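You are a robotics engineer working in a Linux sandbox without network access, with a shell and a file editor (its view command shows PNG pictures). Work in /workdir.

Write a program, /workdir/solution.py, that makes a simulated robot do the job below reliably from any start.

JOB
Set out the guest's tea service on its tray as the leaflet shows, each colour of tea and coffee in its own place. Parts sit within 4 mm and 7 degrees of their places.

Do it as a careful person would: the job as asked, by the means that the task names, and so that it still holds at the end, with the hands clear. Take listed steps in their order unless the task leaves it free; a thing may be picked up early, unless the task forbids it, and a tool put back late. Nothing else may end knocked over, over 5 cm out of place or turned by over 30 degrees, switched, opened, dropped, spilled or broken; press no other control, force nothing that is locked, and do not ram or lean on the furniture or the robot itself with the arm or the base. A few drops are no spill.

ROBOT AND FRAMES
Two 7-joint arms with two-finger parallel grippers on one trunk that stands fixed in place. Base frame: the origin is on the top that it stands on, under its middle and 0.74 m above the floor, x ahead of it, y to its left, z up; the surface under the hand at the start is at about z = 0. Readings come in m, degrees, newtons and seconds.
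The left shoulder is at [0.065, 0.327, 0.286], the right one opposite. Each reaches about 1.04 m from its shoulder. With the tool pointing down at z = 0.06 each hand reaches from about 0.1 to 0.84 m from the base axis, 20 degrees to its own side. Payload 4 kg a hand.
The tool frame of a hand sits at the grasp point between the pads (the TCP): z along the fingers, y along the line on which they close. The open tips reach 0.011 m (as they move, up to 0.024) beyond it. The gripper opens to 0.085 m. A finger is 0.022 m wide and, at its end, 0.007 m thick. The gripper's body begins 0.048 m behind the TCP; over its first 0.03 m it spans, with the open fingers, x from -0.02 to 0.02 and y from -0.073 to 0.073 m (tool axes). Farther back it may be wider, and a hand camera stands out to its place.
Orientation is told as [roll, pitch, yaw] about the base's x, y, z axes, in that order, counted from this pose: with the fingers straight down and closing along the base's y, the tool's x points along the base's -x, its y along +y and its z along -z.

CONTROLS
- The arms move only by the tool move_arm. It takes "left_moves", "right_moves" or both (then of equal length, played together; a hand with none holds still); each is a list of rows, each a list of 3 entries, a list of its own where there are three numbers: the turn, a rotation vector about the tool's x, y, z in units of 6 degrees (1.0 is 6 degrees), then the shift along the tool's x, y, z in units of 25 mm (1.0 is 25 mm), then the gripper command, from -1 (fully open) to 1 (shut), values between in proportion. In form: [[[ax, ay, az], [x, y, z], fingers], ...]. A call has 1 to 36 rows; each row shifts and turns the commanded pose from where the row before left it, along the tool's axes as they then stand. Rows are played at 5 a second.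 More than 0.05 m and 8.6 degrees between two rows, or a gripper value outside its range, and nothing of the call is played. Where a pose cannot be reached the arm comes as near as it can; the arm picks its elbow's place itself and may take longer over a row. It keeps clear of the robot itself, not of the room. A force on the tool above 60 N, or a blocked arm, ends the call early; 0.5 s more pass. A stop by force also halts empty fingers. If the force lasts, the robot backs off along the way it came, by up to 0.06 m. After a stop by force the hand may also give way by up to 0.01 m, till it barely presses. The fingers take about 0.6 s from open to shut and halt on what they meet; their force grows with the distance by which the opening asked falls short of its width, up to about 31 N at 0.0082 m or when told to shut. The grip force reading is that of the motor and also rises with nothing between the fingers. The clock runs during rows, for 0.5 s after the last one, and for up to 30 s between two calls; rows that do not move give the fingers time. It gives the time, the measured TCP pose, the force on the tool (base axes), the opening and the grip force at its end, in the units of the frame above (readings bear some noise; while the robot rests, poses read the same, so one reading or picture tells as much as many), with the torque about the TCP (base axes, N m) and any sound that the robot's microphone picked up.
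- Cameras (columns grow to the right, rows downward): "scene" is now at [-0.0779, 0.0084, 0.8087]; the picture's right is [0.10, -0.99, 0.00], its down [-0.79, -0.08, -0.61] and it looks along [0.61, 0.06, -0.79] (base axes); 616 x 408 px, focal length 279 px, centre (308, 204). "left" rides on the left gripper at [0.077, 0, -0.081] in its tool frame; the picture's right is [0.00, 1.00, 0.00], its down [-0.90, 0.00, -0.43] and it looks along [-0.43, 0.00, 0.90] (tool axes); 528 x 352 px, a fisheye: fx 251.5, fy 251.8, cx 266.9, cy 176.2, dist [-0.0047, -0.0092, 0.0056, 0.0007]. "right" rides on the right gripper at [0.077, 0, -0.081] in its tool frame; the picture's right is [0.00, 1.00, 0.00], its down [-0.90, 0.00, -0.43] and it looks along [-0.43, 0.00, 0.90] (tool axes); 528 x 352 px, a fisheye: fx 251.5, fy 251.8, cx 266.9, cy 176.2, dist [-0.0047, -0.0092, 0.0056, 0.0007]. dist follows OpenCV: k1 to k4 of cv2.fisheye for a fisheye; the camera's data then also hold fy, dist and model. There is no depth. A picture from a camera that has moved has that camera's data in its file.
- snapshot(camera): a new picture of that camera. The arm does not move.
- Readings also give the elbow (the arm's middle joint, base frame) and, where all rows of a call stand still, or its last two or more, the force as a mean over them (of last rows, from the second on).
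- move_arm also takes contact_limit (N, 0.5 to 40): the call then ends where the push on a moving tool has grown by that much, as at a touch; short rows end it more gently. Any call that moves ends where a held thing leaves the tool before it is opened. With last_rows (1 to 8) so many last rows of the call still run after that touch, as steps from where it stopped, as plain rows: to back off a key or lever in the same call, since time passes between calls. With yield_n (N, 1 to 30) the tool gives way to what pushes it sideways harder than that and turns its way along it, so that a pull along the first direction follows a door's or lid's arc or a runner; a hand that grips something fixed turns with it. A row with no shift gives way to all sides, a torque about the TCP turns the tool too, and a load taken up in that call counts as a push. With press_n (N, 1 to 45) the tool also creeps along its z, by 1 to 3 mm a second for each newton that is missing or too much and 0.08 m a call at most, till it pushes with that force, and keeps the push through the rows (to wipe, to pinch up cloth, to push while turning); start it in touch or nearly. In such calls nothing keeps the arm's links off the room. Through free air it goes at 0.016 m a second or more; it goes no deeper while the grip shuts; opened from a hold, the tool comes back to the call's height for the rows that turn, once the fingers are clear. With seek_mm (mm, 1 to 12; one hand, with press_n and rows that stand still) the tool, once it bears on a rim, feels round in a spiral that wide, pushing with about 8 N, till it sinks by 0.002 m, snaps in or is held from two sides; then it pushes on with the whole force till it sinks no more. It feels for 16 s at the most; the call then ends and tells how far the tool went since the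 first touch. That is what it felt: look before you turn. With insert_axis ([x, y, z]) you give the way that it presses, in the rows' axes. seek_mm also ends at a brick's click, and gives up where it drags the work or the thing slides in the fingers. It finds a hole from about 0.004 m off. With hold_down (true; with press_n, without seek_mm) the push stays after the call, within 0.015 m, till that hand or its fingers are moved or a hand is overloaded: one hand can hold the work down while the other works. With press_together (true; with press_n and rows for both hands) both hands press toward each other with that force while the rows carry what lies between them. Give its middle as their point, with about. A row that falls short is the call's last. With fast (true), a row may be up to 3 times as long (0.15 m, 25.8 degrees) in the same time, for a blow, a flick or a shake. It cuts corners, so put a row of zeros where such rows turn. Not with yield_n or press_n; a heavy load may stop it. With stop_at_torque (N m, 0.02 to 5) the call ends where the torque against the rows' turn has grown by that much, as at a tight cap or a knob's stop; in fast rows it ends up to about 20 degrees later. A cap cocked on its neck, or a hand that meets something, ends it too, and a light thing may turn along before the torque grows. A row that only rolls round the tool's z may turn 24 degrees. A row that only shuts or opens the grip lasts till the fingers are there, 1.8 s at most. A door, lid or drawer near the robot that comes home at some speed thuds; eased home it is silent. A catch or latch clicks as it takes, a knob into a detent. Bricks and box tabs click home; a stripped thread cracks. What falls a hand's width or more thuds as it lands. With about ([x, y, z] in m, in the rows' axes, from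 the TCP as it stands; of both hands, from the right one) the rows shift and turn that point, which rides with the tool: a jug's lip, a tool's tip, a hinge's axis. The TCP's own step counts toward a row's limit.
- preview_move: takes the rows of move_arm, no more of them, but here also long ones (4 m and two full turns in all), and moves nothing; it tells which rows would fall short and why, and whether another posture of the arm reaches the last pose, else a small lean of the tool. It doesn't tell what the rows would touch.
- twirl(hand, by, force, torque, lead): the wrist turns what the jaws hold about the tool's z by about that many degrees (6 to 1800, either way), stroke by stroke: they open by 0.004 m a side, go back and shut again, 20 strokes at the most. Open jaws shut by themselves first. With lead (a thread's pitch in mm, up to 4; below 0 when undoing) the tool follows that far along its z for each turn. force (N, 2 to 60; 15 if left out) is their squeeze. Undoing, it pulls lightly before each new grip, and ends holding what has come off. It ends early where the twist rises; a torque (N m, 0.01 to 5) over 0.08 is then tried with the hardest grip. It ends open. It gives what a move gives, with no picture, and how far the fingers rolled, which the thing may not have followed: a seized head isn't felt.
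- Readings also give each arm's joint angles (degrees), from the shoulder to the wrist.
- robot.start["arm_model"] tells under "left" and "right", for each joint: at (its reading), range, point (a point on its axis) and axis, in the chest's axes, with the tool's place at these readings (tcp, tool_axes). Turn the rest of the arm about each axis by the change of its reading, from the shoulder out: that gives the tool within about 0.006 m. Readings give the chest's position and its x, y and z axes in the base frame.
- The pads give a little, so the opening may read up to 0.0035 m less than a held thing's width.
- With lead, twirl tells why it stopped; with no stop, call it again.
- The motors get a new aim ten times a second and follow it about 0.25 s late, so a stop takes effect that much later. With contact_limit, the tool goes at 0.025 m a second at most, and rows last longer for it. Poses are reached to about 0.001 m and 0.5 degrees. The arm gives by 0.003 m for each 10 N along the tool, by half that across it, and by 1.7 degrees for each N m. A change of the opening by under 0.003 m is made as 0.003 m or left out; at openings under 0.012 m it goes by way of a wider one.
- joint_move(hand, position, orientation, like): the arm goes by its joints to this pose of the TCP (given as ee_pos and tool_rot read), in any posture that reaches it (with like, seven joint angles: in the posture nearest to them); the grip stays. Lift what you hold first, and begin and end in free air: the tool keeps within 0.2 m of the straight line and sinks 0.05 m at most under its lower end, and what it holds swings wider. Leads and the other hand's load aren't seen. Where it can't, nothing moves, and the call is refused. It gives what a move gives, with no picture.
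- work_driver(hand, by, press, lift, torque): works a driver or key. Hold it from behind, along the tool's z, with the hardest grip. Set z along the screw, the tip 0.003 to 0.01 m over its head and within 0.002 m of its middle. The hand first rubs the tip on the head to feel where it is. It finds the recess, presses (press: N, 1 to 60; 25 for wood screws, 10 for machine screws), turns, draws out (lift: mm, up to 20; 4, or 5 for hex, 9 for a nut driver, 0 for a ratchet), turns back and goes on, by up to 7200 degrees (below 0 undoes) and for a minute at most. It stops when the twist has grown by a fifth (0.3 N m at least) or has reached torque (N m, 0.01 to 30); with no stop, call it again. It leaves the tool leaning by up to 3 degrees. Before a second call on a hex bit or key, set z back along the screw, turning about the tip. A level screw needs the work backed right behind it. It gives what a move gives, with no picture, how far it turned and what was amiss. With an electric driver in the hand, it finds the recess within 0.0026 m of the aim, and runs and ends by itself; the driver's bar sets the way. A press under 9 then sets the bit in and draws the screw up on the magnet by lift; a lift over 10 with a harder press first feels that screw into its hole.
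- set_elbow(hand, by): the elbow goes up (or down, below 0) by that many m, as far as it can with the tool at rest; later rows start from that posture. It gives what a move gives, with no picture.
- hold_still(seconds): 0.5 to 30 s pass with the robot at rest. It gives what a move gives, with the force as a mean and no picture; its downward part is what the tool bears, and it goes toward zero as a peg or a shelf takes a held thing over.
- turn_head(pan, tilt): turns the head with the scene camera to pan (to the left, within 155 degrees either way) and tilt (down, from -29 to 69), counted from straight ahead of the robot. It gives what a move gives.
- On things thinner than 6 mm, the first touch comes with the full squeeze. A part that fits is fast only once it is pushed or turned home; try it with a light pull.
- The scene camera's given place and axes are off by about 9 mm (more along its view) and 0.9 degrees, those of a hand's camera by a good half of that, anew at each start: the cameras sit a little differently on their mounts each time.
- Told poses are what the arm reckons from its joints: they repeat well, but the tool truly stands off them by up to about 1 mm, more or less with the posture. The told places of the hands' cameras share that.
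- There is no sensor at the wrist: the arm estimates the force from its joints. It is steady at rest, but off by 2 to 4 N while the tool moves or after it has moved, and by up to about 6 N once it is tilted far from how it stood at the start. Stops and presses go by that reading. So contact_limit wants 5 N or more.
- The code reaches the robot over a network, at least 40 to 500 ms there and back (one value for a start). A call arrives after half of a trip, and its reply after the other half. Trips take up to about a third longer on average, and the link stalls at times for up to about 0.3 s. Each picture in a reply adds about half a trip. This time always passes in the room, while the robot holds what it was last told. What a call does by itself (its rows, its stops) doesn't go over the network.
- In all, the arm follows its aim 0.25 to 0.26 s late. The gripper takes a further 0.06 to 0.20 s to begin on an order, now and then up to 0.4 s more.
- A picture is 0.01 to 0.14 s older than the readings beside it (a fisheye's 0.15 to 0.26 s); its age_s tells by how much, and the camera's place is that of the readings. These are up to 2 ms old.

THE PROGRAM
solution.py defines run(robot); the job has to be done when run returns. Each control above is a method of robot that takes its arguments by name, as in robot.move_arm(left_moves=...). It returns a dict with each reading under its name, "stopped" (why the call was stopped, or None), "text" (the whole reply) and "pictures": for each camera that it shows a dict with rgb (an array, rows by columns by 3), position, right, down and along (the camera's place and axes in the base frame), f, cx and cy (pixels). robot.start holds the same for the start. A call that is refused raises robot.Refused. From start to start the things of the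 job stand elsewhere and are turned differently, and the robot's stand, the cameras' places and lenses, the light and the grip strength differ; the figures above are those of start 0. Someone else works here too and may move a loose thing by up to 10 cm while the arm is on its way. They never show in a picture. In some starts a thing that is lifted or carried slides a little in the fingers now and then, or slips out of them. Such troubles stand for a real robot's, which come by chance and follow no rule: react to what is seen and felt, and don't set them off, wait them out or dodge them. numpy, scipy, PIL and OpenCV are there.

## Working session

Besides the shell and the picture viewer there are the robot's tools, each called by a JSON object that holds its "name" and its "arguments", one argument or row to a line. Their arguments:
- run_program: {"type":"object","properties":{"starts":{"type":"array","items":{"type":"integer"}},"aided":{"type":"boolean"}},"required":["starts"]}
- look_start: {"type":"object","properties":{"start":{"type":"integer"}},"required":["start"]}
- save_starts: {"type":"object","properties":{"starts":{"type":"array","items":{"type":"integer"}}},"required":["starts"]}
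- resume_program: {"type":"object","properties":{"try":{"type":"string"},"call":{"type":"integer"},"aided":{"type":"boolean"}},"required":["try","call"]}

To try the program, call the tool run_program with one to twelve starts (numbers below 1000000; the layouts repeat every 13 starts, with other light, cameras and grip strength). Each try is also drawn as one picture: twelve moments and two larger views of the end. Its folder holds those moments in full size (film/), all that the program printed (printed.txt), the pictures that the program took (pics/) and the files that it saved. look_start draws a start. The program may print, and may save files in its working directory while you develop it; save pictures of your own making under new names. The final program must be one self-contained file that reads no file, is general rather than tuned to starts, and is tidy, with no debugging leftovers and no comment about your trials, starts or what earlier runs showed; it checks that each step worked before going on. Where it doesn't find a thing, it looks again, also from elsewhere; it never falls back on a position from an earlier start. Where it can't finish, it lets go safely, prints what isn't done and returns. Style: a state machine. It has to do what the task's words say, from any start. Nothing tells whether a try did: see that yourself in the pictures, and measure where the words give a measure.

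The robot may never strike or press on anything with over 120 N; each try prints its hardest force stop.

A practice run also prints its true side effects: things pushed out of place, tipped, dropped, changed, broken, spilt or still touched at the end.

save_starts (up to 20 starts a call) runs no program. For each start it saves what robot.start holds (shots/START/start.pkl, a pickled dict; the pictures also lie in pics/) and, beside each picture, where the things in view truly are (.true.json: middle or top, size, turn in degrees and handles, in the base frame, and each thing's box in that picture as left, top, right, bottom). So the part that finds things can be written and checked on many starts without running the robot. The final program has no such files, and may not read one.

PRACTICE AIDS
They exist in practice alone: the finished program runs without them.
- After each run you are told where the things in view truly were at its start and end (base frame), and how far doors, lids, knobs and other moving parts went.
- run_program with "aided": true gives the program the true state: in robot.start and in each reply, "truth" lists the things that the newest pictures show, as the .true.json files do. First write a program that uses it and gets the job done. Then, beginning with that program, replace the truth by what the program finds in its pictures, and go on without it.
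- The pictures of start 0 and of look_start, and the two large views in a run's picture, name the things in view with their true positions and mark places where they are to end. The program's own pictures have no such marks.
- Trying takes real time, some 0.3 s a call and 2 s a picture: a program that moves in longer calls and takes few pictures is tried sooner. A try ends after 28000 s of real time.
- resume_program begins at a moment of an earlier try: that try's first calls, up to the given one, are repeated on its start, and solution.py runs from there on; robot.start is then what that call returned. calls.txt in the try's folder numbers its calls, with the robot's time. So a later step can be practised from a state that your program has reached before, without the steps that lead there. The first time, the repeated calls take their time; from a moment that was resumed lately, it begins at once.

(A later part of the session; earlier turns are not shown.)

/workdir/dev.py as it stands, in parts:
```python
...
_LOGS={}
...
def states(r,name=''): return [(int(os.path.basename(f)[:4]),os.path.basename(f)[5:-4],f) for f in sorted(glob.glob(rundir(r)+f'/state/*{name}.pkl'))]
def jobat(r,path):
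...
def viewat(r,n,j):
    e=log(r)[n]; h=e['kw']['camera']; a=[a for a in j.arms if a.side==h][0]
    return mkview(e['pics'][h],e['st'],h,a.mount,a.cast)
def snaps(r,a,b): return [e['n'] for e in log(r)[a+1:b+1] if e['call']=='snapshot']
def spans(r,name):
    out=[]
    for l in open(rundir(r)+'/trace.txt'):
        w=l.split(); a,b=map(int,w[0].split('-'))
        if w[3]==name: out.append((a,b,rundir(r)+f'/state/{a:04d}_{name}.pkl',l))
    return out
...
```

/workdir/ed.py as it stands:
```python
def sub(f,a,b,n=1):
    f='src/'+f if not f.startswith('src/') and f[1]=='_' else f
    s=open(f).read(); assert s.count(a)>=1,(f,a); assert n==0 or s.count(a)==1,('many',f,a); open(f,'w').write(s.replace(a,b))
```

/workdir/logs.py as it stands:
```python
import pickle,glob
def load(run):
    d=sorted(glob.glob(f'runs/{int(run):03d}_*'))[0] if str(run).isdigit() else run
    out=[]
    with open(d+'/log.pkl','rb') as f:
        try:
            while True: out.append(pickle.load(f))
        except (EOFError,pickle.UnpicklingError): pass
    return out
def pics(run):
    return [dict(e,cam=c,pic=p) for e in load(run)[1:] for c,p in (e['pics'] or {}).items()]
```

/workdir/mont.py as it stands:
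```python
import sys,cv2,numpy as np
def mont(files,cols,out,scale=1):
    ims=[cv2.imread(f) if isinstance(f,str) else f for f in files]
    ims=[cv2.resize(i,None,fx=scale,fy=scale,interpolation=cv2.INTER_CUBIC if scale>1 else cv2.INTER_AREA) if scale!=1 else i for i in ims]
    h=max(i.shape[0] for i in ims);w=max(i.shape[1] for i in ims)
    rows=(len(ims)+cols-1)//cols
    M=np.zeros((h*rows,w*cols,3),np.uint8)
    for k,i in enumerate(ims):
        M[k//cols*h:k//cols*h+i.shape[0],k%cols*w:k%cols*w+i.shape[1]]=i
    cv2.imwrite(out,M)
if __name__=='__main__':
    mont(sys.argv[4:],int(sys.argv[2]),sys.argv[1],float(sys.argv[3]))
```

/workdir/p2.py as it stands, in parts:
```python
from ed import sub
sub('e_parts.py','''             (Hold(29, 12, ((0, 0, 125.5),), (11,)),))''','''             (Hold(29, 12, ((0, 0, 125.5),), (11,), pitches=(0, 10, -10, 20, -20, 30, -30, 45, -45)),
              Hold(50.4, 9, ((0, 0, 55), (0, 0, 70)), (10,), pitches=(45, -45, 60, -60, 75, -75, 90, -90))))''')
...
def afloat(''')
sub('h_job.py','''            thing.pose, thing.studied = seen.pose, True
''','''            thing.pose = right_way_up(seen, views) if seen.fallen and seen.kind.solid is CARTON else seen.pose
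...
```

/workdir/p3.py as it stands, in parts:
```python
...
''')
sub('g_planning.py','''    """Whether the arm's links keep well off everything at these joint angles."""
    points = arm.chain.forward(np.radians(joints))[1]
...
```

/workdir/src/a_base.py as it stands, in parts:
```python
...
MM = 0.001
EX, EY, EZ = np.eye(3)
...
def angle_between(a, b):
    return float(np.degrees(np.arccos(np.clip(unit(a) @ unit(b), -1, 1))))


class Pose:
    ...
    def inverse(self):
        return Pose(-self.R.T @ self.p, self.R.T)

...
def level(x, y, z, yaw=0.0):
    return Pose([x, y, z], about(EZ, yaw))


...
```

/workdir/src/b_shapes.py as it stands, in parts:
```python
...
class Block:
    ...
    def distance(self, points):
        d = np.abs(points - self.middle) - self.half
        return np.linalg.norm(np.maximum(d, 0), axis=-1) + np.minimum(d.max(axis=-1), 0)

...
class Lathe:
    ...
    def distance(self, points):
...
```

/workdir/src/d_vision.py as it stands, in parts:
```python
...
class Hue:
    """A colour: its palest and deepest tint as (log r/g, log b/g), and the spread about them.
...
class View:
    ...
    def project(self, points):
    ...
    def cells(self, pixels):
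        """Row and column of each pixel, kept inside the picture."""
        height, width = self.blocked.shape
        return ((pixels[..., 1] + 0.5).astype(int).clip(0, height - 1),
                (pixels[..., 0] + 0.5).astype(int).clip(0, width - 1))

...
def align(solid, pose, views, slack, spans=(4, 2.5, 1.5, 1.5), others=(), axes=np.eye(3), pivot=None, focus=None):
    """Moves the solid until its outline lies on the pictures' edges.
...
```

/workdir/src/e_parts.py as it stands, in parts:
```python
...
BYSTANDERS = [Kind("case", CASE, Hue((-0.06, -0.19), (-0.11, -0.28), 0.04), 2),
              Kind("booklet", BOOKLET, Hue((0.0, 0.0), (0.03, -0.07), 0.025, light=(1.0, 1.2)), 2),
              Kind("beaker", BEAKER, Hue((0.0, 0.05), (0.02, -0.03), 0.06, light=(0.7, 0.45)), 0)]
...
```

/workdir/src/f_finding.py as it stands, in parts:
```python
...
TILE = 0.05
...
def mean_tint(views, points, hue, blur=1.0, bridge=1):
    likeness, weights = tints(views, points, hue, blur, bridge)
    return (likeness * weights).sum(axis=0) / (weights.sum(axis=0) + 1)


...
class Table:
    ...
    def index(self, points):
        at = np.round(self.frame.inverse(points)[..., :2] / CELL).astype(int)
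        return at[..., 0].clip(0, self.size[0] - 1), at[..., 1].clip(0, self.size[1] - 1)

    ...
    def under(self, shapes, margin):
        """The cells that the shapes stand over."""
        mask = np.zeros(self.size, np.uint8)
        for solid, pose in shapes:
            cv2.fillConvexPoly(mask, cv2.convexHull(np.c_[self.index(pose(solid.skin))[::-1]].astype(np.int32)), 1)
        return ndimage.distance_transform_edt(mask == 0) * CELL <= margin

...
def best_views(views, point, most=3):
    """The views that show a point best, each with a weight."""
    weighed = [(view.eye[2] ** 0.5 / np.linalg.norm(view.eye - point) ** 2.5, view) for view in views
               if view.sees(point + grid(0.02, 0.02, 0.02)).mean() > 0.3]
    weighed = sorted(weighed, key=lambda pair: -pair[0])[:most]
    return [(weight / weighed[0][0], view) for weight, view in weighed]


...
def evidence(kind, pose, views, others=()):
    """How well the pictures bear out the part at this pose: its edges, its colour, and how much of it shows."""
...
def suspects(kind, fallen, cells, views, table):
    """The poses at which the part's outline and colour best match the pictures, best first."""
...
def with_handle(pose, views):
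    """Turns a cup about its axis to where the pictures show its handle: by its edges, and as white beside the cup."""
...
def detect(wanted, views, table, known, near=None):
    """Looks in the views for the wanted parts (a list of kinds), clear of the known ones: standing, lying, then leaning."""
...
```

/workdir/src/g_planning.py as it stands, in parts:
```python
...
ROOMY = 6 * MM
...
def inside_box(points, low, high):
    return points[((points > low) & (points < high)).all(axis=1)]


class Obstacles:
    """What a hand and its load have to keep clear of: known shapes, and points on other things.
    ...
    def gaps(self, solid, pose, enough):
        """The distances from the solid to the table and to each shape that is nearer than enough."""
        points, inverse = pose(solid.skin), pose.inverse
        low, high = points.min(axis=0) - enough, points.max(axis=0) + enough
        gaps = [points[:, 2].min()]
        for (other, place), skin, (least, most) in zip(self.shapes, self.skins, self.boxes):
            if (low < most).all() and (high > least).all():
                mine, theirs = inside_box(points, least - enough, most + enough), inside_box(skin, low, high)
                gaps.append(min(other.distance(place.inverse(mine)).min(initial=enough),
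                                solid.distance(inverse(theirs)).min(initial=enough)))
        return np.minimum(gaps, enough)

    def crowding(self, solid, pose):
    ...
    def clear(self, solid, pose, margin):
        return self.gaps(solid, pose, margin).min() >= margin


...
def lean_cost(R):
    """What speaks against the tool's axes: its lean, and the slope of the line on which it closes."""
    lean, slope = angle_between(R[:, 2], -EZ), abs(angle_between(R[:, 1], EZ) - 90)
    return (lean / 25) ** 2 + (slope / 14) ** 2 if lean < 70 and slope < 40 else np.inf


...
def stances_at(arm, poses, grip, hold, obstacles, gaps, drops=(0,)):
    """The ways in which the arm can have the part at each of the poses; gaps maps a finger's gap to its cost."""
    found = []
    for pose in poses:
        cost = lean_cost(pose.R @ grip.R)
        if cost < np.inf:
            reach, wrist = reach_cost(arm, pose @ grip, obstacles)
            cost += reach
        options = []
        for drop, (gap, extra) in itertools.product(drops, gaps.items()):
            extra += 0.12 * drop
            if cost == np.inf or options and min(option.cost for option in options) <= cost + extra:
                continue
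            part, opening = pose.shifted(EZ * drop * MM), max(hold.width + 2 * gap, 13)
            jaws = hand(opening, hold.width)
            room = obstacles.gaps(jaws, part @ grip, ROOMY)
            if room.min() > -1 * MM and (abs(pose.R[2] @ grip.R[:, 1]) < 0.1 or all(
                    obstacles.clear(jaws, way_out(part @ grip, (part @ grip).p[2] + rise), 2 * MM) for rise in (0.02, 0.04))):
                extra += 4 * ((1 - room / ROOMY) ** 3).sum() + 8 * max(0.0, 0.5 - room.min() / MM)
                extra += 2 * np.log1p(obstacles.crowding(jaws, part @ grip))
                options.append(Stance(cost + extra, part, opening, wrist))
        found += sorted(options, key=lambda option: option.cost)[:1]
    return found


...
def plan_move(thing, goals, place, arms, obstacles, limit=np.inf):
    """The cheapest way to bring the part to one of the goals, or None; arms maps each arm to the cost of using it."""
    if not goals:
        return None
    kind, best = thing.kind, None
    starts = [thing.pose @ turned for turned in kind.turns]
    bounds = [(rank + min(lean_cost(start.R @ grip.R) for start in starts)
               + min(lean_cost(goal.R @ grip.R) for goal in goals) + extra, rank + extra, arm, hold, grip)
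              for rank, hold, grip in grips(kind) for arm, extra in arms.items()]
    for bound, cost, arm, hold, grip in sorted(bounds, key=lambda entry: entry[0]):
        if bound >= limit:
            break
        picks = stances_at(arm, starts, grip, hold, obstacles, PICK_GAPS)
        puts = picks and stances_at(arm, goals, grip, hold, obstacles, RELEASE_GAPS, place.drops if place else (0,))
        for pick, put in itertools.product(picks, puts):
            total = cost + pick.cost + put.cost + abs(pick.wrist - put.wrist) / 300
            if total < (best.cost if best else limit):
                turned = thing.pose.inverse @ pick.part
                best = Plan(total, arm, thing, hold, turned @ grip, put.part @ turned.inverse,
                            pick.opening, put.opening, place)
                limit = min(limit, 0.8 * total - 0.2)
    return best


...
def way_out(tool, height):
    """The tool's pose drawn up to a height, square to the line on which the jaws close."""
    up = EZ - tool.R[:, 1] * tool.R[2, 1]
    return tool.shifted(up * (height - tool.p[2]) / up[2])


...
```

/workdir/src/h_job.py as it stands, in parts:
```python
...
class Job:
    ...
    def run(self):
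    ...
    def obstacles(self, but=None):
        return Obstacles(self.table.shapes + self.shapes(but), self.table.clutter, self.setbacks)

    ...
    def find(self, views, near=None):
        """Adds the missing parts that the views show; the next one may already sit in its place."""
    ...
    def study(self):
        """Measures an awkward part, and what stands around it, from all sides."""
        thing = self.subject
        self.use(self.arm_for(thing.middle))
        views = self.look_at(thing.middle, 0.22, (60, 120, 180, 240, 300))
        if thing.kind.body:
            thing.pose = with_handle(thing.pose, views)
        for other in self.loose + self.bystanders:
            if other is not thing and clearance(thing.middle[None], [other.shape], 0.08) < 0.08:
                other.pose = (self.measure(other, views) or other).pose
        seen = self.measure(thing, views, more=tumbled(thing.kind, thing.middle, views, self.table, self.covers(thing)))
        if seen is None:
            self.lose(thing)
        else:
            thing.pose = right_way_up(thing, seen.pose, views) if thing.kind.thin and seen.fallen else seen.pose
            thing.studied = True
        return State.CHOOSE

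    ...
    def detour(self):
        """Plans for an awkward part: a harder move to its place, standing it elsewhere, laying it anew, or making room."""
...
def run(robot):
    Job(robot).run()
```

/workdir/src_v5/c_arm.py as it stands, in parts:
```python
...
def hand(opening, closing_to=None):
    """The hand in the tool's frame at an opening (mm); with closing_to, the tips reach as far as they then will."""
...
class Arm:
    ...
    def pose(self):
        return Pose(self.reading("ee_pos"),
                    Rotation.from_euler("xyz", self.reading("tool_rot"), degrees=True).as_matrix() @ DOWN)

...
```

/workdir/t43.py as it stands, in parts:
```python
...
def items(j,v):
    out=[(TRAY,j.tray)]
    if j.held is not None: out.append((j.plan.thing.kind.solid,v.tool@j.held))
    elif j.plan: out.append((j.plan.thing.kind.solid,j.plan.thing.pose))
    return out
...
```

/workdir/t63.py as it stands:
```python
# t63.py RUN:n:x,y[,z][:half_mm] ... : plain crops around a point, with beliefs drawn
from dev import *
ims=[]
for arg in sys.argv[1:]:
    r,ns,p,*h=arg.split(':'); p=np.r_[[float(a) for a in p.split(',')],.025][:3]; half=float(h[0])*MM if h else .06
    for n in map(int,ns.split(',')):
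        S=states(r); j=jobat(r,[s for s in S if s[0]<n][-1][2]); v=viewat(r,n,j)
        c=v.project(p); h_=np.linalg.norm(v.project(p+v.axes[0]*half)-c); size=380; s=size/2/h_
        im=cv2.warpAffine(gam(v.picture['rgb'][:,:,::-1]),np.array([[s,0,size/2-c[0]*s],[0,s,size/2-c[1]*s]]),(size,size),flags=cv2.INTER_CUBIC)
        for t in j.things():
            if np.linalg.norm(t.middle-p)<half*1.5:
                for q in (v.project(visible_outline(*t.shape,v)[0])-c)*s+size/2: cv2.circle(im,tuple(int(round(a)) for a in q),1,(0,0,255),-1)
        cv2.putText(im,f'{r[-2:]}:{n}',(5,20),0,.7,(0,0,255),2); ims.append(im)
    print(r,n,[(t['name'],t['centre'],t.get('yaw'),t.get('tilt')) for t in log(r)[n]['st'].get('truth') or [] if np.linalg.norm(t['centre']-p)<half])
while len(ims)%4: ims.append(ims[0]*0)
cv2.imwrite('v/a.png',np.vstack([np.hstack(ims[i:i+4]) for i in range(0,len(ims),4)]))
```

View /workdir/v/a.png

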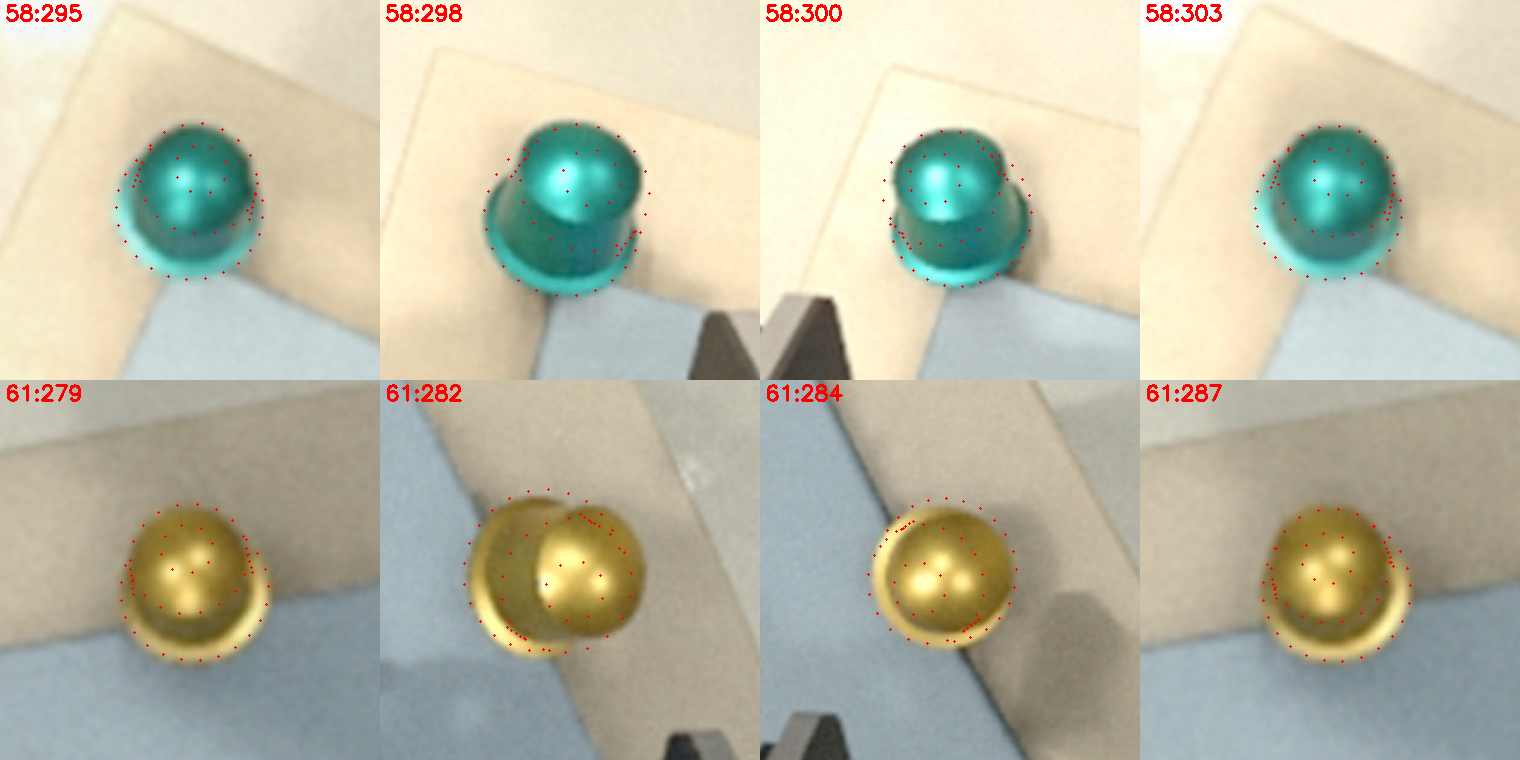

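```bash
cd /workdir && python3 -c "
from dev import *
print(snaps('028_start53',690,736))"; python3 t63.py 028_start53:$(python3 -c "
from dev import *
s=snaps('028_start53',690,736); print(','.join(map(str,s[2:10])))"):0.69,-0.125,0.04:90
```

```text
[695, 697, 699, 701, 704, 707, 709, 713, 717, 724, 728, 730, 732, 734, 736]
028_start53 724 []
```

View /workdir/v/a.png

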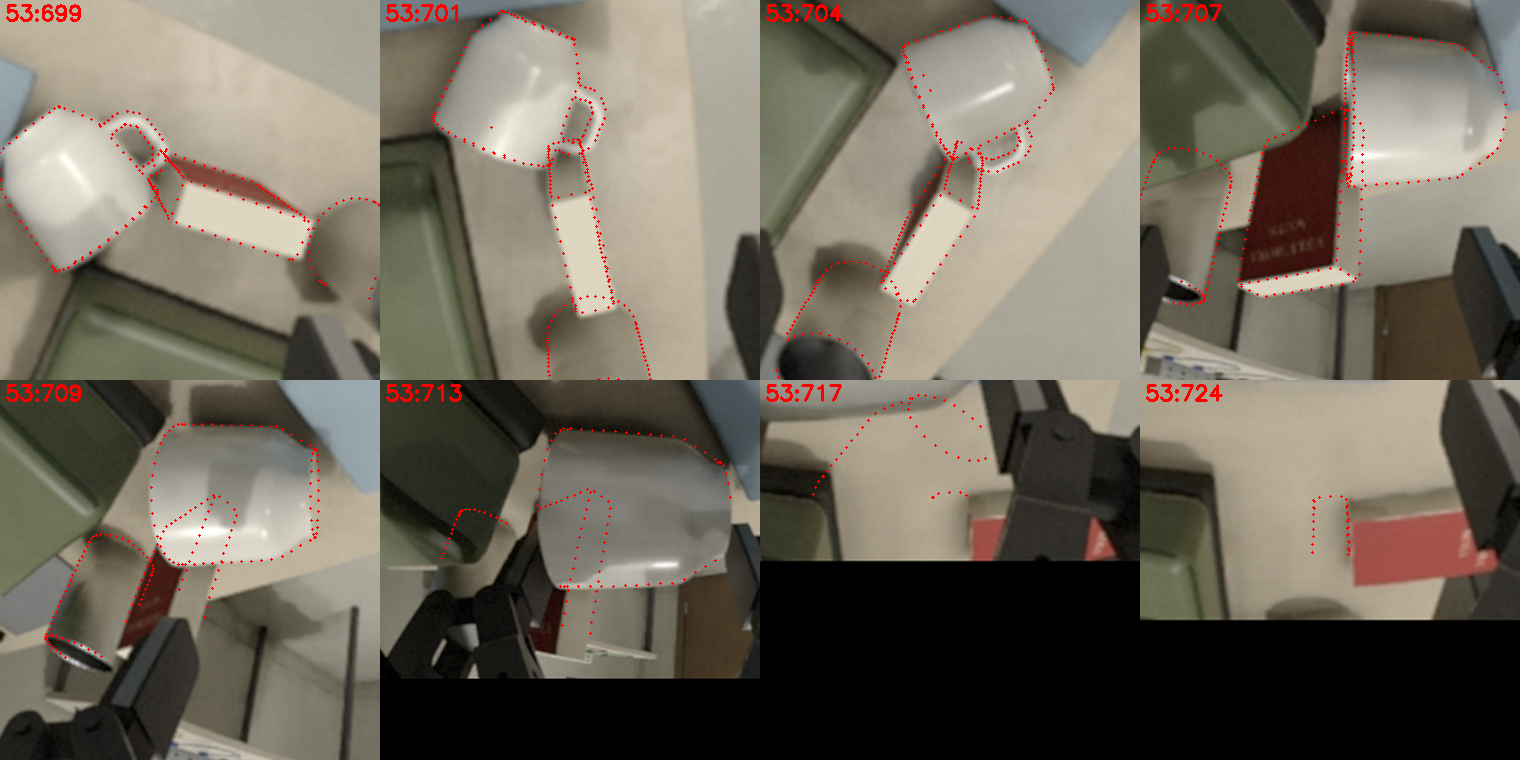

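```bash
cd /workdir && python3 - <<'E'
from ed import sub
sub('g_planning.py','''        """The distances from the solid to the table and to each shape that is nearer than enough."""''','''        """The distances from the solid to the table and to each shape, up to enough."""''')
sub('g_planning.py','''        gaps = [points[:, 2].min()]
        for (other, place), skin, (least, most) in zip(self.shapes, self.skins, self.boxes):
            if (low < most).all() and (high > least).all():
                mine, theirs = inside_box(points, least - enough, most + enough), inside_box(skin, low, high)
                gaps.append(min(other.distance(place.inverse(mine)).min(initial=enough),
                                solid.distance(inverse(theirs)).min(initial=enough)))
        return np.minimum(gaps, enough)
''','''        gaps = np.full(len(self.shapes), enough)
        for i, ((other, place), skin, (least, most)) in enumerate(zip(self.shapes, self.skins, self.boxes)):
            if (low < most).all() and (high > least).all():
                mine, theirs = inside_box(points, least - enough, most + enough), inside_box(skin, low, high)
                gaps[i] = min(other.distance(place.inverse(mine)).min(initial=enough),
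                              solid.distance(inverse(theirs)).min(initial=enough))
        return np.r_[min(points[:, 2].min(), enough), gaps]
''')
sub('g_planning.py','''            room = obstacles.gaps(jaws, part @ grip, ROOMY)
''','''            room = np.minimum(*(obstacles.gaps(solid, part @ grip, ROOMY) for solid in (jaws, hand(max(hold.width, 13)))))
''')
E
cat > t70.py <<'E'
# t70.py RUN:n ... : replans the detour/choose at that call, prints clearances to bystanders
from dev import *
for arg in sys.argv[1:]:
    r,n=arg.split(':'); f=[s for s in states(r,'detour') if s[0]==int(n)][0][2]; j=jobat(r,f); t0=time.time()
    j.detour(); p=j.plan; t=p.thing; T=t.pose@p.grip
    print(arg,f'{time.time()-t0:.0f}s',p.arm.side,round(p.cost,1),'tool',T.p.round(3),T.R[:,2].round(2),T.R[:,1].round(2),'open',p.taking,p.hold.endwise,'goal',p.goal.p.round(3),p.goal.R[:,2].round(2))
    O=Obstacles([b.shape for b in j.bystanders]); print('   ',[b.kind.name for b in j.bystanders],[(O.gaps(h,W,.03)[1:]/MM).round(1).tolist() for h,W in ((hand(p.taking,p.hold.width),T),(hand(p.hold.width),T),(hand(p.taking),way_out(T,T.p[2]+.02)),(hand(p.taking),way_out(T,T.p[2]+.04)))])
E
for r in runs/02[2-6]_start{53,40,1,23,49,62}; do [ -d $r/state ] && grep -H "detour -> APPROACH" $r/trace.txt | tail -2 | cut -c1-60; done; python3 t70.py 028_start53:704 023_start40:530
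```

```text
runs/025_start53/trace.txt:222-222 t568 cpu0 detour -> APPRO
runs/025_start53/trace.txt:222-222 t568 cpu0 detour -> APPRO
runs/023_start40/trace.txt:530-530 t1176 cpu6 detour -> APPR
runs/023_start40/trace.txt:562-562 t1263 cpu7 detour -> APPR
runs/023_start49/trace.txt:470-470 t916 cpu4 detour -> APPRO
runs/023_start49/trace.txt:503-503 t993 cpu7 detour -> APPRO
runs/024_start62/trace.txt:450-450 t868 cpu4 detour -> APPRO
runs/024_start62/trace.txt:482-482 t931 cpu5 detour -> APPRO
runs/026_start62/trace.txt:655-655 t1417 cpu9 detour -> APPR
runs/026_start62/trace.txt:688-688 t1509 cpu6 detour -> APPR
028_start53:704 211s right 15.9 tool [ 0.668 -0.07   0.041] [ 0.34 -0.27 -0.9 ] [ 0.8  -0.42  0.42] open 66 False goal [0.57  0.011 0.034] [-1.    0.    0.07]
    ['case', 'beaker', 'booklet'] [[27.7, 30.0, 11.0], [26.5, 30.0, 12.6], [29.6, 30.0, 14.2], [30.0, 30.0, 20.4]]
023_start40:530 189s right 11.4 tool [ 0.685 -0.08   0.041] [ 0.11 -0.16 -0.98] [ 0.51  0.86 -0.08] open 70 True goal [0.567 0.013 0.034] [-1.    0.    0.07]
    ['beaker', 'case'] [[30.0, 6.7], [30.0, 8.9], [30.0, 19.4], [30.0, 22.6]]
```

```bash
cd /workdir && grep "detour ->" runs/028_*/trace.txt | awk '{print $3}' | sort | uniq -c | sort -k2.4n | tr '\n' ' '; cat > t71.py <<'E'
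from dev import *
import cProfile,pstats
r,n=sys.argv[1].split(':'); f=[s for s in states(r,'detour') if s[0]==int(n)][0][2]; j=jobat(r,f)
cProfile.run('j.detour()','/tmp/prof'); pstats.Stats('/tmp/prof').sort_stats('cumtime').print_stats(22)
E
python3 t71.py 028_start53:704 | tail -28 | cut -c1-130
```

```text
      1 cpu11       1 cpu13       1 cpu14       1 cpu179       1 cpu18       1 cpu185       1 cpu191       1 cpu7       1 cpu8       1 cpu9       2 cpu17       3 cpu0       3 cpu10       3 cpu15       3 cpu16       4 cpu2       4 cpu3      10 cpu1    Ordered by: cumulative time
   List reduced from 216 to 22 due to restriction <22>

   ncalls  tottime  percall  cumtime  percall filename:lineno(function)
        1    0.000    0.000  352.989  352.989 {built-in method builtins.exec}
        1    0.000    0.000  352.989  352.989 <string>:1(<module>)
        1    0.000    0.000  352.989  352.989 <string>:2125(detour)
       94    1.945    0.021  352.814    3.753 <string>:1642(plan_move)
  1061899    2.234    0.000  311.662    0.000 {built-in method builtins.min}
  4136894   13.418    0.000  298.914    0.000 <string>:1549(lean_cost)
  8273792   49.834    0.000  284.597    0.000 <string>:52(angle_between)
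  4131216    9.600    0.000  273.719    0.000 <string>:1649(<genexpr>)
       45    0.023    0.001  262.695    5.838 <string>:2108(layovers)
 16548880   57.684    0.000  175.627    0.000 <string>:40(unit)
        2    0.021    0.011   90.232   45.116 <string>:2073(cheapest)
  8273792   10.931    0.000   36.573    0.000 {method 'clip' of 'numpy.generic' objects}
   988128    1.457    0.000   35.708    0.000 <string>:1648(<genexpr>)
 17748016   34.130    0.000   34.130    0.000 {method 'reduce' of 'numpy.ufunc' objects}
     4963    0.228    0.000   31.089    0.006 <string>:1583(stances_at)
    18048    1.251    0.000   21.886    0.001 <string>:1514(gaps)
    71429    0.381    0.000   14.993    0.000 <string>:240(distance)
     5678    0.048    0.000   14.410    0.003 <string>:1562(reach_cost)
```

```bash
cd /workdir && python3 - <<'E'
from ed import sub
sub('g_planning.py','''    """What speaks against the tool's axes: its lean, and the slope of the line on which it closes."""
    lean, slope = angle_between(R[:, 2], -EZ), abs(angle_between(R[:, 1], EZ) - 90)
    return (lean / 25) ** 2 + (slope / 14) ** 2 if lean < 70 and slope < 40 else np.inf
''','''    """What speaks against each set of tool axes: its lean, and the slope of the line on which the jaws close."""
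    rises = np.degrees(np.arcsin(R[..., 2, :].clip(-1, 1)))
    lean, slope = 90 + rises[..., 2], np.abs(rises[..., 1])
    return np.where((lean < 70) & (slope < 40), (lean / 25) ** 2 + (slope / 14) ** 2, np.inf)
''')
sub('g_planning.py','''        cost = lean_cost(pose.R @ grip.R)
''','''        cost = float(lean_cost(pose.R @ grip.R))
''')
sub('g_planning.py','''    bounds = [(rank + min(lean_cost(start.R @ grip.R) for start in starts)
               + min(lean_cost(goal.R @ grip.R) for goal in goals) + extra, rank + extra, arm, hold, grip)
              for rank, hold, grip in grips(kind) for arm, extra in arms.items()]
''','''    axes = np.array([grip.R for _, _, grip in grips(kind)])
    leans = sum(np.min([lean_cost(pose.R @ axes) for pose in poses], axis=0) for poses in (starts, goals))
    bounds = [(rank + lean + extra, rank + extra, arm, hold, grip)
              for (rank, hold, grip), lean in zip(grips(kind), leans) for arm, extra in arms.items()]
''')
E
python3 t70.py 028_start53:704 023_start40:530 023_start49:470 024_start62:450 026_start62:655
```

```text
028_start53:704 29s right 15.9 tool [ 0.668 -0.07   0.041] [ 0.34 -0.27 -0.9 ] [ 0.8  -0.42  0.42] open 66 False goal [0.57  0.011 0.034] [-1.    0.    0.07]
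    ['case', 'beaker', 'booklet'] [[27.7, 30.0, 11.0], [26.5, 30.0, 12.6], [29.6, 30.0, 14.2], [30.0, 30.0, 20.4]]
023_start40:530 10s right 11.4 tool [ 0.685 -0.08   0.041] [ 0.11 -0.16 -0.98] [ 0.51  0.86 -0.08] open 70 True goal [0.567 0.013 0.034] [-1.    0.    0.07]
    ['beaker', 'case'] [[30.0, 6.7], [30.0, 8.9], [30.0, 19.4], [30.0, 22.6]]
023_start49:470 16s left 12.6 tool [0.739 0.025 0.047] [ 0.4   0.13 -0.91] [-0.48  0.87 -0.08] open 70 True goal [0.555 0.08  0.034] [-0.71  0.71  0.07]
    ['case', 'booklet', 'beaker'] [[11.0, 12.8, 30.0], [11.0, 12.8, 30.0], [29.8, 26.6, 30.0], [30.0, 30.0, 30.0]]
024_start62:450 9s left 12.9 tool [0.738 0.026 0.047] [ 0.44  0.16 -0.88] [ 0.48 -0.87  0.08] open 70 True goal [0.629 0.101 0.034] [-1.   -0.    0.07]
    ['case', 'booklet', 'beaker'] [[30.0, 10.6, 30.0], [30.0, 10.6, 30.0], [30.0, 22.4, 30.0], [30.0, 30.0, 30.0]]
026_start62:655 13s right 11.8 tool [0.742 0.028 0.041] [ 0.19  0.03 -0.98] [ 0.49 -0.87  0.07] open 70 True goal [0.569 0.101 0.034] [-1.    0.    0.07]
    ['booklet', 'case', 'beaker'] [[26.5, 30.0, 30.0], [26.5, 30.0, 30.0], [30.0, 30.0, 30.0], [30.0, 30.0, 30.0]]
```

```bash
cd /workdir && python3 - <<'E'
from dev import *
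for d in sorted(glob.glob('runs/02[348]_*')):
    r=os.path.basename(d)
    try: S=states(r,'approach')
    except: continue
    if not S: continue
    j=jobat(r,S[0][2]); j2=jobat(r,S[-1][2])
    print(r[:3]+r[-2:],int(r[9:])%13,sorted((t.kind.name[:4],round(t.merit,2)) for t in j.bystanders),len(j2.bystanders),end=' | ')
    import dev; dev._LOGS.clear()
E
```

```text
02339 0 [('beak', np.float64(0.68)), ('book', np.float64(0.68)), ('case', np.float64(0.73))] 3 | 02340 1 [('beak', np.float64(0.66)), ('case', np.float64(0.63))] 2 | 02341 2 [('beak', np.float64(0.68)), ('case', np.float64(0.74))] 2 | 02344 5 [('beak', np.float64(0.69)), ('book', np.float64(0.74)), ('case', np.float64(0.74))] 3 | 02347 8 [('beak', np.float64(0.67)), ('book', np.float64(0.69)), ('case', np.float64(0.75))] 3 | 02348 9 [('beak', np.float64(0.65)), ('book', np.float64(0.7)), ('case', np.float64(0.75))] 3 | 02349 10 [('beak', np.float64(0.66)), ('book', np.float64(0.69)), ('case', np.float64(0.72))] 3 | 02350 11 [('beak', np.float64(0.58)), ('book', np.float64(0.74)), ('case', np.float64(0.69))] 3 | 02351 12 [('beak', np.float64(0.66)), ('book', np.float64(0.67)), ('case', np.float64(0.73))] 3 | 02452 0 [('beak', np.float64(0.61)), ('book', np.float64(0.74)), ('case', np.float64(0.7))] 3 | 02454 2 [] 0 | 02456 4 [('beak', np.float64(0.71)), ('book', np.float64(0.67)), ('case', np.float64(0.69))] 3 | 02457 5 [('beak', np.float64(0.62)), ('book', np.float64(0.74)), ('case', np.float64(0.72))] 3 | 02458 6 [('beak', np.float64(0.57)), ('book', np.float64(0.7)), ('case', np.float64(0.71))] 3 | 02459 7 [('beak', np.float64(0.67)), ('case', np.float64(0.74))] 2 | 02460 8 [('beak', np.float64(0.65)), ('book', np.float64(0.69)), ('case', np.float64(0.7))] 3 | 02461 9 [('book', np.float64(0.69))] 1 | 02462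 10 [('beak', np.float64(0.56)), ('book', np.float64(0.61)), ('case', np.float64(0.73))] 3 | 02463 11 [('beak', np.float64(0.68)), ('case', np.float64(0.71))] 2 | 02852 0 [('beak', np.float64(0.63)), ('book', np.float64(0.75)), ('case', np.float64(0.65))] 3 | 02853 1 [('beak', np.float64(0.69)), ('book', np.float64(0.66)), ('case', np.float64(0.78))] 3 | 02854 2 [('beak', np.float64(0.66)), ('book', np.float64(0.74)), ('case', np.float64(0.7))] 3 | 02856 4 [('beak', np.float64(0.63)), ('book', np.float64(0.61)), ('case', np.float64(0.68))] 4 | 02857 5 [('beak', np.float64(0.61)), ('book', np.float64(0.71)), ('case', np.float64(0.74))] 3 | 02858 6 [('beak', np.float64(0.59)), ('book', np.float64(0.68)), ('case', np.float64(0.71))] 4 | 02860 8 [('beak', np.float64(0.64)), ('book', np.float64(0.67)), ('case', np.float64(0.72))] 3 | 02861 9 [('beak', np.float64(0.61)), ('book', np.float64(0.7)), ('case', np.float64(0.68))] 4 | 
```

```bash
cd /workdir && cat > t72.py <<'E'
from dev import *
from multiprocessing import Pool
REF=dict(case=(-.016,-.547,0,0),booklet=(.162,-.501,0,95),beaker=(.162,-.595,0,0))
def job(r):
    cv2.setNumThreads(1)
    a,b,f,l=spans(r,'survey')[0]; j=jobat(r,states(r,'approach')[0][2]); V=[viewat(r,n,j) for n in snaps(r,a,b)]
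    F=detect(BYSTANDERS,V,j.table,j.loose); o=f"{r} {[(t.kind.name,round(float(t.merit),2),j.tray.inverse(t.pose.p).round(3).tolist()) for t in F]}\n"
    for k in BYSTANDERS:
        if any(t.kind is k for t in F): continue
        P=j.tray@level(*REF[k.name]); P=align(k.solid,P,V,(10,10,0,0,0,6),(8,4,2,1.5)).pose
        c=P(k.solid.core); o+=f"   {k.name} at ref {np.round(evidence(k,P,V),2)} top {j.table.top[j.table.index(P.p)]} tint {mean_tint(V,c,k.hue,2.0).max():.2f}"
        for w,v in best_views(V,P.p): at=v.cells(v.project(c)); o+=f" | {np.median(v.chroma[at]-v.cast,axis=0).round(2)} L{np.median(v.tones[...,0][at])/v.usual_light:.2f} g{v.glare[at].mean():.1f}"
        o+='\n'
    return o
with Pool(2) as p: print(''.join(p.map(job,sys.argv[1:],1)))
E
python3 t72.py 023_start40 023_start41 024_start59 024_start63 024_start61 028_start56
```

```text
023_start40 [('beaker', 0.66, [0.161, -0.594, 0.0]), ('case', 0.63, [-0.018, -0.546, 0.0])]
   booklet at ref [0.57 0.3  2.01] top True tint 0.49 | [-0.03 -0.03] L1.59 g0.0 | [-0.03 -0.02] L1.54 g0.0 | [ 0.59 -0.24] L0.23 g0.0
023_start41 [('beaker', 0.68, [0.162, -0.596, -0.0]), ('case', 0.73, [-0.016, -0.547, 0.0])]
   booklet at ref [0.69 0.21 1.57] top True tint 0.46 | [ 0.01 -0.07] L1.19 g0.0 | [-0.06 -0.06] L1.41 g0.0 | [ 0.14 -0.18] L0.39 g0.0
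024_start59 [('case', 0.74, [-0.017, -0.547, 0.0]), ('beaker', 0.67, [0.162, -0.595, 0.0])]
   booklet at ref [0.69 0.47 2.3 ] top True tint 0.55 | [-0.   -0.06] L1.58 g0.0 | [-0.02 -0.04] L1.45 g0.0 | [-0.02 -0.01] L1.58 g0.0
024_start63 [('case', 0.71, [-0.017, -0.547, -0.0]), ('beaker', 0.68, [0.162, -0.595, -0.0])]
   booklet at ref [0.69 0.11 2.29] top True tint 0.36 | [-0.04 -0.05] L1.57 g0.0 | [-0.05 -0.04] L1.59 g0.0 | [-0.05 -0.05] L1.82 g0.0
024_start61 [('booklet', 0.69, [0.162, -0.5, -0.0])]
   case at ref [0.66 0.74 2.04] top False tint 0.95 | [-0.1  -0.27] L0.57 g0.0 | [-0.09 -0.26] L0.58 g0.0 | [-0.09 -0.25] L0.67 g0.0
   beaker at ref [0.56 0.75 1.82] top False tint 0.92 | [-0.01  0.02] L0.38 g0.0 | [-0.    0.02] L0.18 g0.0 | [ 0.03 -0.02] L0.07 g0.0
028_start56 [('case', 0.68, [-0.016, -0.547, -0.0]), ('booklet', 0.61, [0.161, -0.5, 0.0]), ('beaker', 0.63, [0.161, -0.595, -0.0])]
```

```bash
cd /workdir && python3 - <<'E'
from ed import sub
sub('e_parts.py','Hue((0.0, 0.0), (0.03, -0.07), 0.025, light=(1.0, 1.2))','Hue((-0.04, -0.035), (0.01, -0.05), 0.032, light=(1.0, 1.2))')
sub('h_job.py','''        if thing.kind.body:
            thing.pose = with_handle(thing.pose, views)
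''','''        self.find(views, near=thing.middle)
        if thing.kind.body:
            thing.pose = with_handle(thing.pose, views)
''')
E
python3 t72.py $(cd runs; ls -d 023_* 024_start{52,56,57,58,59,60,62,63} 028_*) | sed -E "s/\('(case|beaker)'[^)]*\)/./g" | cut -c1-170
```

```text
multiprocessing.pool.RemoteTraceback: 
"""
Traceback (most recent call last):
  File "/workdir/t72.py", line 6, in job
    a,b,f,l=spans(r,'survey')[0]; j=jobat(r,states(r,'approach')[0][2]); V=[viewat(r,n,j) for n in snaps(r,a,b)]
            ~~~~~~~~~~~~~~~~~^^^
IndexError: list index out of range
"""

The above exception was the direct cause of the following exception:

Traceback (most recent call last):
  File "/workdir/t72.py", line 15, in <module>
    with Pool(2) as p: print(''.join(p.map(job,sys.argv[1:],1)))
                                     ~~~~~^^^^^^^^^^^^^^^^^^^^
IndexError: list index out of range
```

```bash
cd /workdir && python3 t72.py $(cd runs; ls -d 023_start{39,40,41,44,47,48,49,50,51} 024_start{52,56,57,58,59,60,62,63} 028_*) | sed -E "s/\('(case|beaker)'[^)]*\)/./g" | cut -c1-170
```

```text
023_start39 [., .]
   booklet at ref [0.64 0.58 2.24] top True tint 0.60 | [ 0.04 -0.07] L1.62 g0.0 | [ 0.04 -0.06] L1.57 g0.0 | [ 0.04 -0.07] L1.78 g0.0
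023_start40 [('booklet', 0.7, [0.161, -0.503, 0.0]), ., .]
023_start41 [., .]
   booklet at ref [0.69 0.28 1.57] top True tint 0.61 | [ 0.01 -0.07] L1.19 g0.0 | [-0.06 -0.06] L1.41 g0.0 | [ 0.14 -0.18] L0.39 g0.0
023_start44 [., .]
   booklet at ref [0.7  0.4  1.97] top True tint 0.45 | [ 0.03 -0.06] L1.65 g1.0 | [ 0.01 -0.04] L1.57 g1.0 | [ 0.03 -0.05] L1.51 g0.0
023_start47 [('booklet', 0.69, [0.165, -0.487, 0.0]), ., .]
023_start48 [., ('booklet', 0.7, [0.162, -0.501, -0.0]), .]
023_start49 [('booklet', 0.69, [0.162, -0.5, 0.0]), ., .]
023_start50 [('booklet', 0.74, [0.162, -0.501, -0.0]), ., .]
023_start51 [., ., ('booklet', 0.67, [0.162, -0.502, -0.0])]
024_start52 [('booklet', 0.74, [0.163, -0.5, 0.0]), ., .]
024_start56 []
   case at ref [0. 0. 0.] top True tint 0.00
   booklet at ref [0. 0. 0.] top True tint 0.00
   beaker at ref [0. 0. 0.] top True tint 0.00
024_start57 [('booklet', 0.74, [0.163, -0.499, 0.0]), ., .]
024_start58 [('booklet', 0.7, [0.162, -0.5, -0.0]), ., .]
024_start59 [('booklet', 0.73, [0.162, -0.5, 0.0]), ., .]
024_start60 [('booklet', 0.69, [0.165, -0.487, 0.0]), ., .]
024_start62 [., .]
   booklet at ref [0.58 0.32 2.22] top True tint 0.40 | [ 0.06 -0.14] L1.49 g0.0 | [ 0.03 -0.06] L1.44 g0.0 | [ 0.03 -0.06] L1.57 g0.0
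024_start63 [('booklet', 0.73, [0.162, -0.5, -0.0]), ., .]
028_start52 [('booklet', 0.75, [0.162, -0.5, 0.0]), ., .]
028_start53 [., .]
   booklet at ref [0.62 0.57 1.9 ] top True tint 0.64 | [ 0.03 -0.08] L1.53 g0.0 | [ 0.03 -0.08] L1.40 g0.0 | [ 0.06 -0.11] L0.84 g0.0
028_start54 [., .]
   booklet at ref [0.69 0.35 1.95] top True tint 0.35 | [-0.09  0.12] L1.40 g1.0 | [-0.09  0.11] L1.42 g1.0 | [-0.09  0.13] L1.38 g1.0
028_start56 [('booklet', 0.61, [0.161, -0.5, 0.0]), ., .]
028_start57 [('booklet', 0.71, [0.163, -0.499, 0.0]), ., .]
028_start58 [('booklet', 0.68, [0.162, -0.501, -0.0]), ., .]
028_start60 [('booklet', 0.67, [0.165, -0.488, 0.0]), ., .]
028_start61 [('booklet', 0.7, [0.162, -0.5, -0.0]), ., .]
```

```bash
cd /workdir && cat > t73.py <<'E'
from dev import *
import dev
from multiprocessing import Pool
H=[Hue((-0.04,-0.04),(0.04,-0.07),0.03,l) for l in ((1.1,1.3),(1.2,1.45))]+[Hue((-0.04,-0.035),(0.02,-0.055),0.025,(1.15,1.4))]
def job(r):
    cv2.setNumThreads(1)
    a,b,f,l=spans(r,'survey')[0]; j=jobat(r,states(r,'approach')[0][2]); V=[viewat(r,n,j) for n in snaps(r,a,b)]; o=r[:3]+r[-2:]
    tb=j.table; P=j.tray@level(.162,-.501,0)
    free=ndimage.binary_dilation(tb.top,iterations=2)&~tb.behind_leaflet; cells=tb.cells[(free&~tb.under([t.shape for t in j.loose],0)).ravel()]
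    for h in H:
        k=replace(BYSTANDERS[1],hue=h); S=suspects(k,False,cells,V,tb)
        o+=' '+str(next((i for i,p in enumerate(S) if np.linalg.norm(p.p-P.p)<.02),'-'))
        t=mean_tint(V,cells+EZ*.081,h,2.0); ch=np.flatnonzero(t>.18); keys=np.floor(cells[ch,:2]/TILE)@[1000,1]
        tiles=sorted((ch[keys==q] for q in np.unique(keys)),key=lambda tile:-np.sort(t[tile])[-30:].sum())
        o+='/'+str(next((i for i,tl in enumerate(tiles) if (np.linalg.norm((cells[tl]-P.p)[:,:2],axis=1)<.006).any()),'-'))+f'({len(tiles)})'
    dev._LOGS.clear(); return o+'\n'
with Pool(2) as p: print(''.join(p.map(job,sys.argv[1:],1)))
E
python3 t73.py $(cd runs; ls -d 023_start{39,40,41,44,48,49,50,51} 024_start{52,57,58,59,62,63} 028_start{52,53,54,56,57,58,61})
```

```text
02339 0/0(171) 0/0(93) 0/0(66)
02340 0/0(131) 0/0(56) 0/0(47)
02341 -/38(132) -/60(66) -/34(46)
02344 0/16(142) 0/5(86) 0/3(69)
02348 0/0(135) 0/0(87) 0/0(53)
02349 0/0(134) 0/0(78) 0/0(70)
02350 0/0(156) 0/0(99) 0/0(82)
02351 0/0(125) 0/0(90) 0/0(72)
02452 0/0(157) 0/0(108) 0/0(87)
02457 0/0(110) 0/0(85) 0/0(78)
02458 0/0(126) 0/0(93) 0/0(68)
02459 0/0(128) 0/0(69) 0/0(38)
02462 0/3(132) 0/0(89) 0/0(61)
02463 0/0(151) 0/0(75) 0/0(65)
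02852 0/0(153) 0/0(107) 0/0(87)
02853 0/0(126) 0/0(80) 0/0(68)
02854 -/71(115) -/-(40) -/-(33)
02856 0/0(133) 0/0(86) 0/0(65)
02857 0/0(103) 0/0(76) 0/0(73)
02858 0/0(126) 0/0(88) 0/0(59)
02861 0/0(111) 0/0(60) 0/0(43)
```

```bash
cd /workdir && sed -i 's/^H=.*/H=[Hue((-0.025,-0.02),(0.035,-0.07),0.035,l) for l in ((1.1,1.3),(1.15,1.38),(1.2,1.45))]/' t73.py && python3 t73.py $(cd runs; ls -d 023_start{39,40,41,44} 024_start{59,62,63} 028_start{53,54,56})
```

```text
02339 0/0(196) 0/0(153) 0/0(126)
02340 0/0(163) 0/0(126) 0/0(89)
02341 -/99(144) -/102(128) -/-(88)
02344 0/9(167) 0/2(147) 0/1(120)
02459 0/0(155) 0/0(136) 0/0(103)
02462 -/23(149) 0/11(137) 0/0(111)
02463 0/1(170) 0/1(136) 0/0(107)
02853 0/0(149) 0/0(127) 0/0(108)
02854 0/2(146) 0/2(110) 0/3(85)
02856 0/0(160) 0/0(136) 0/0(113)
```

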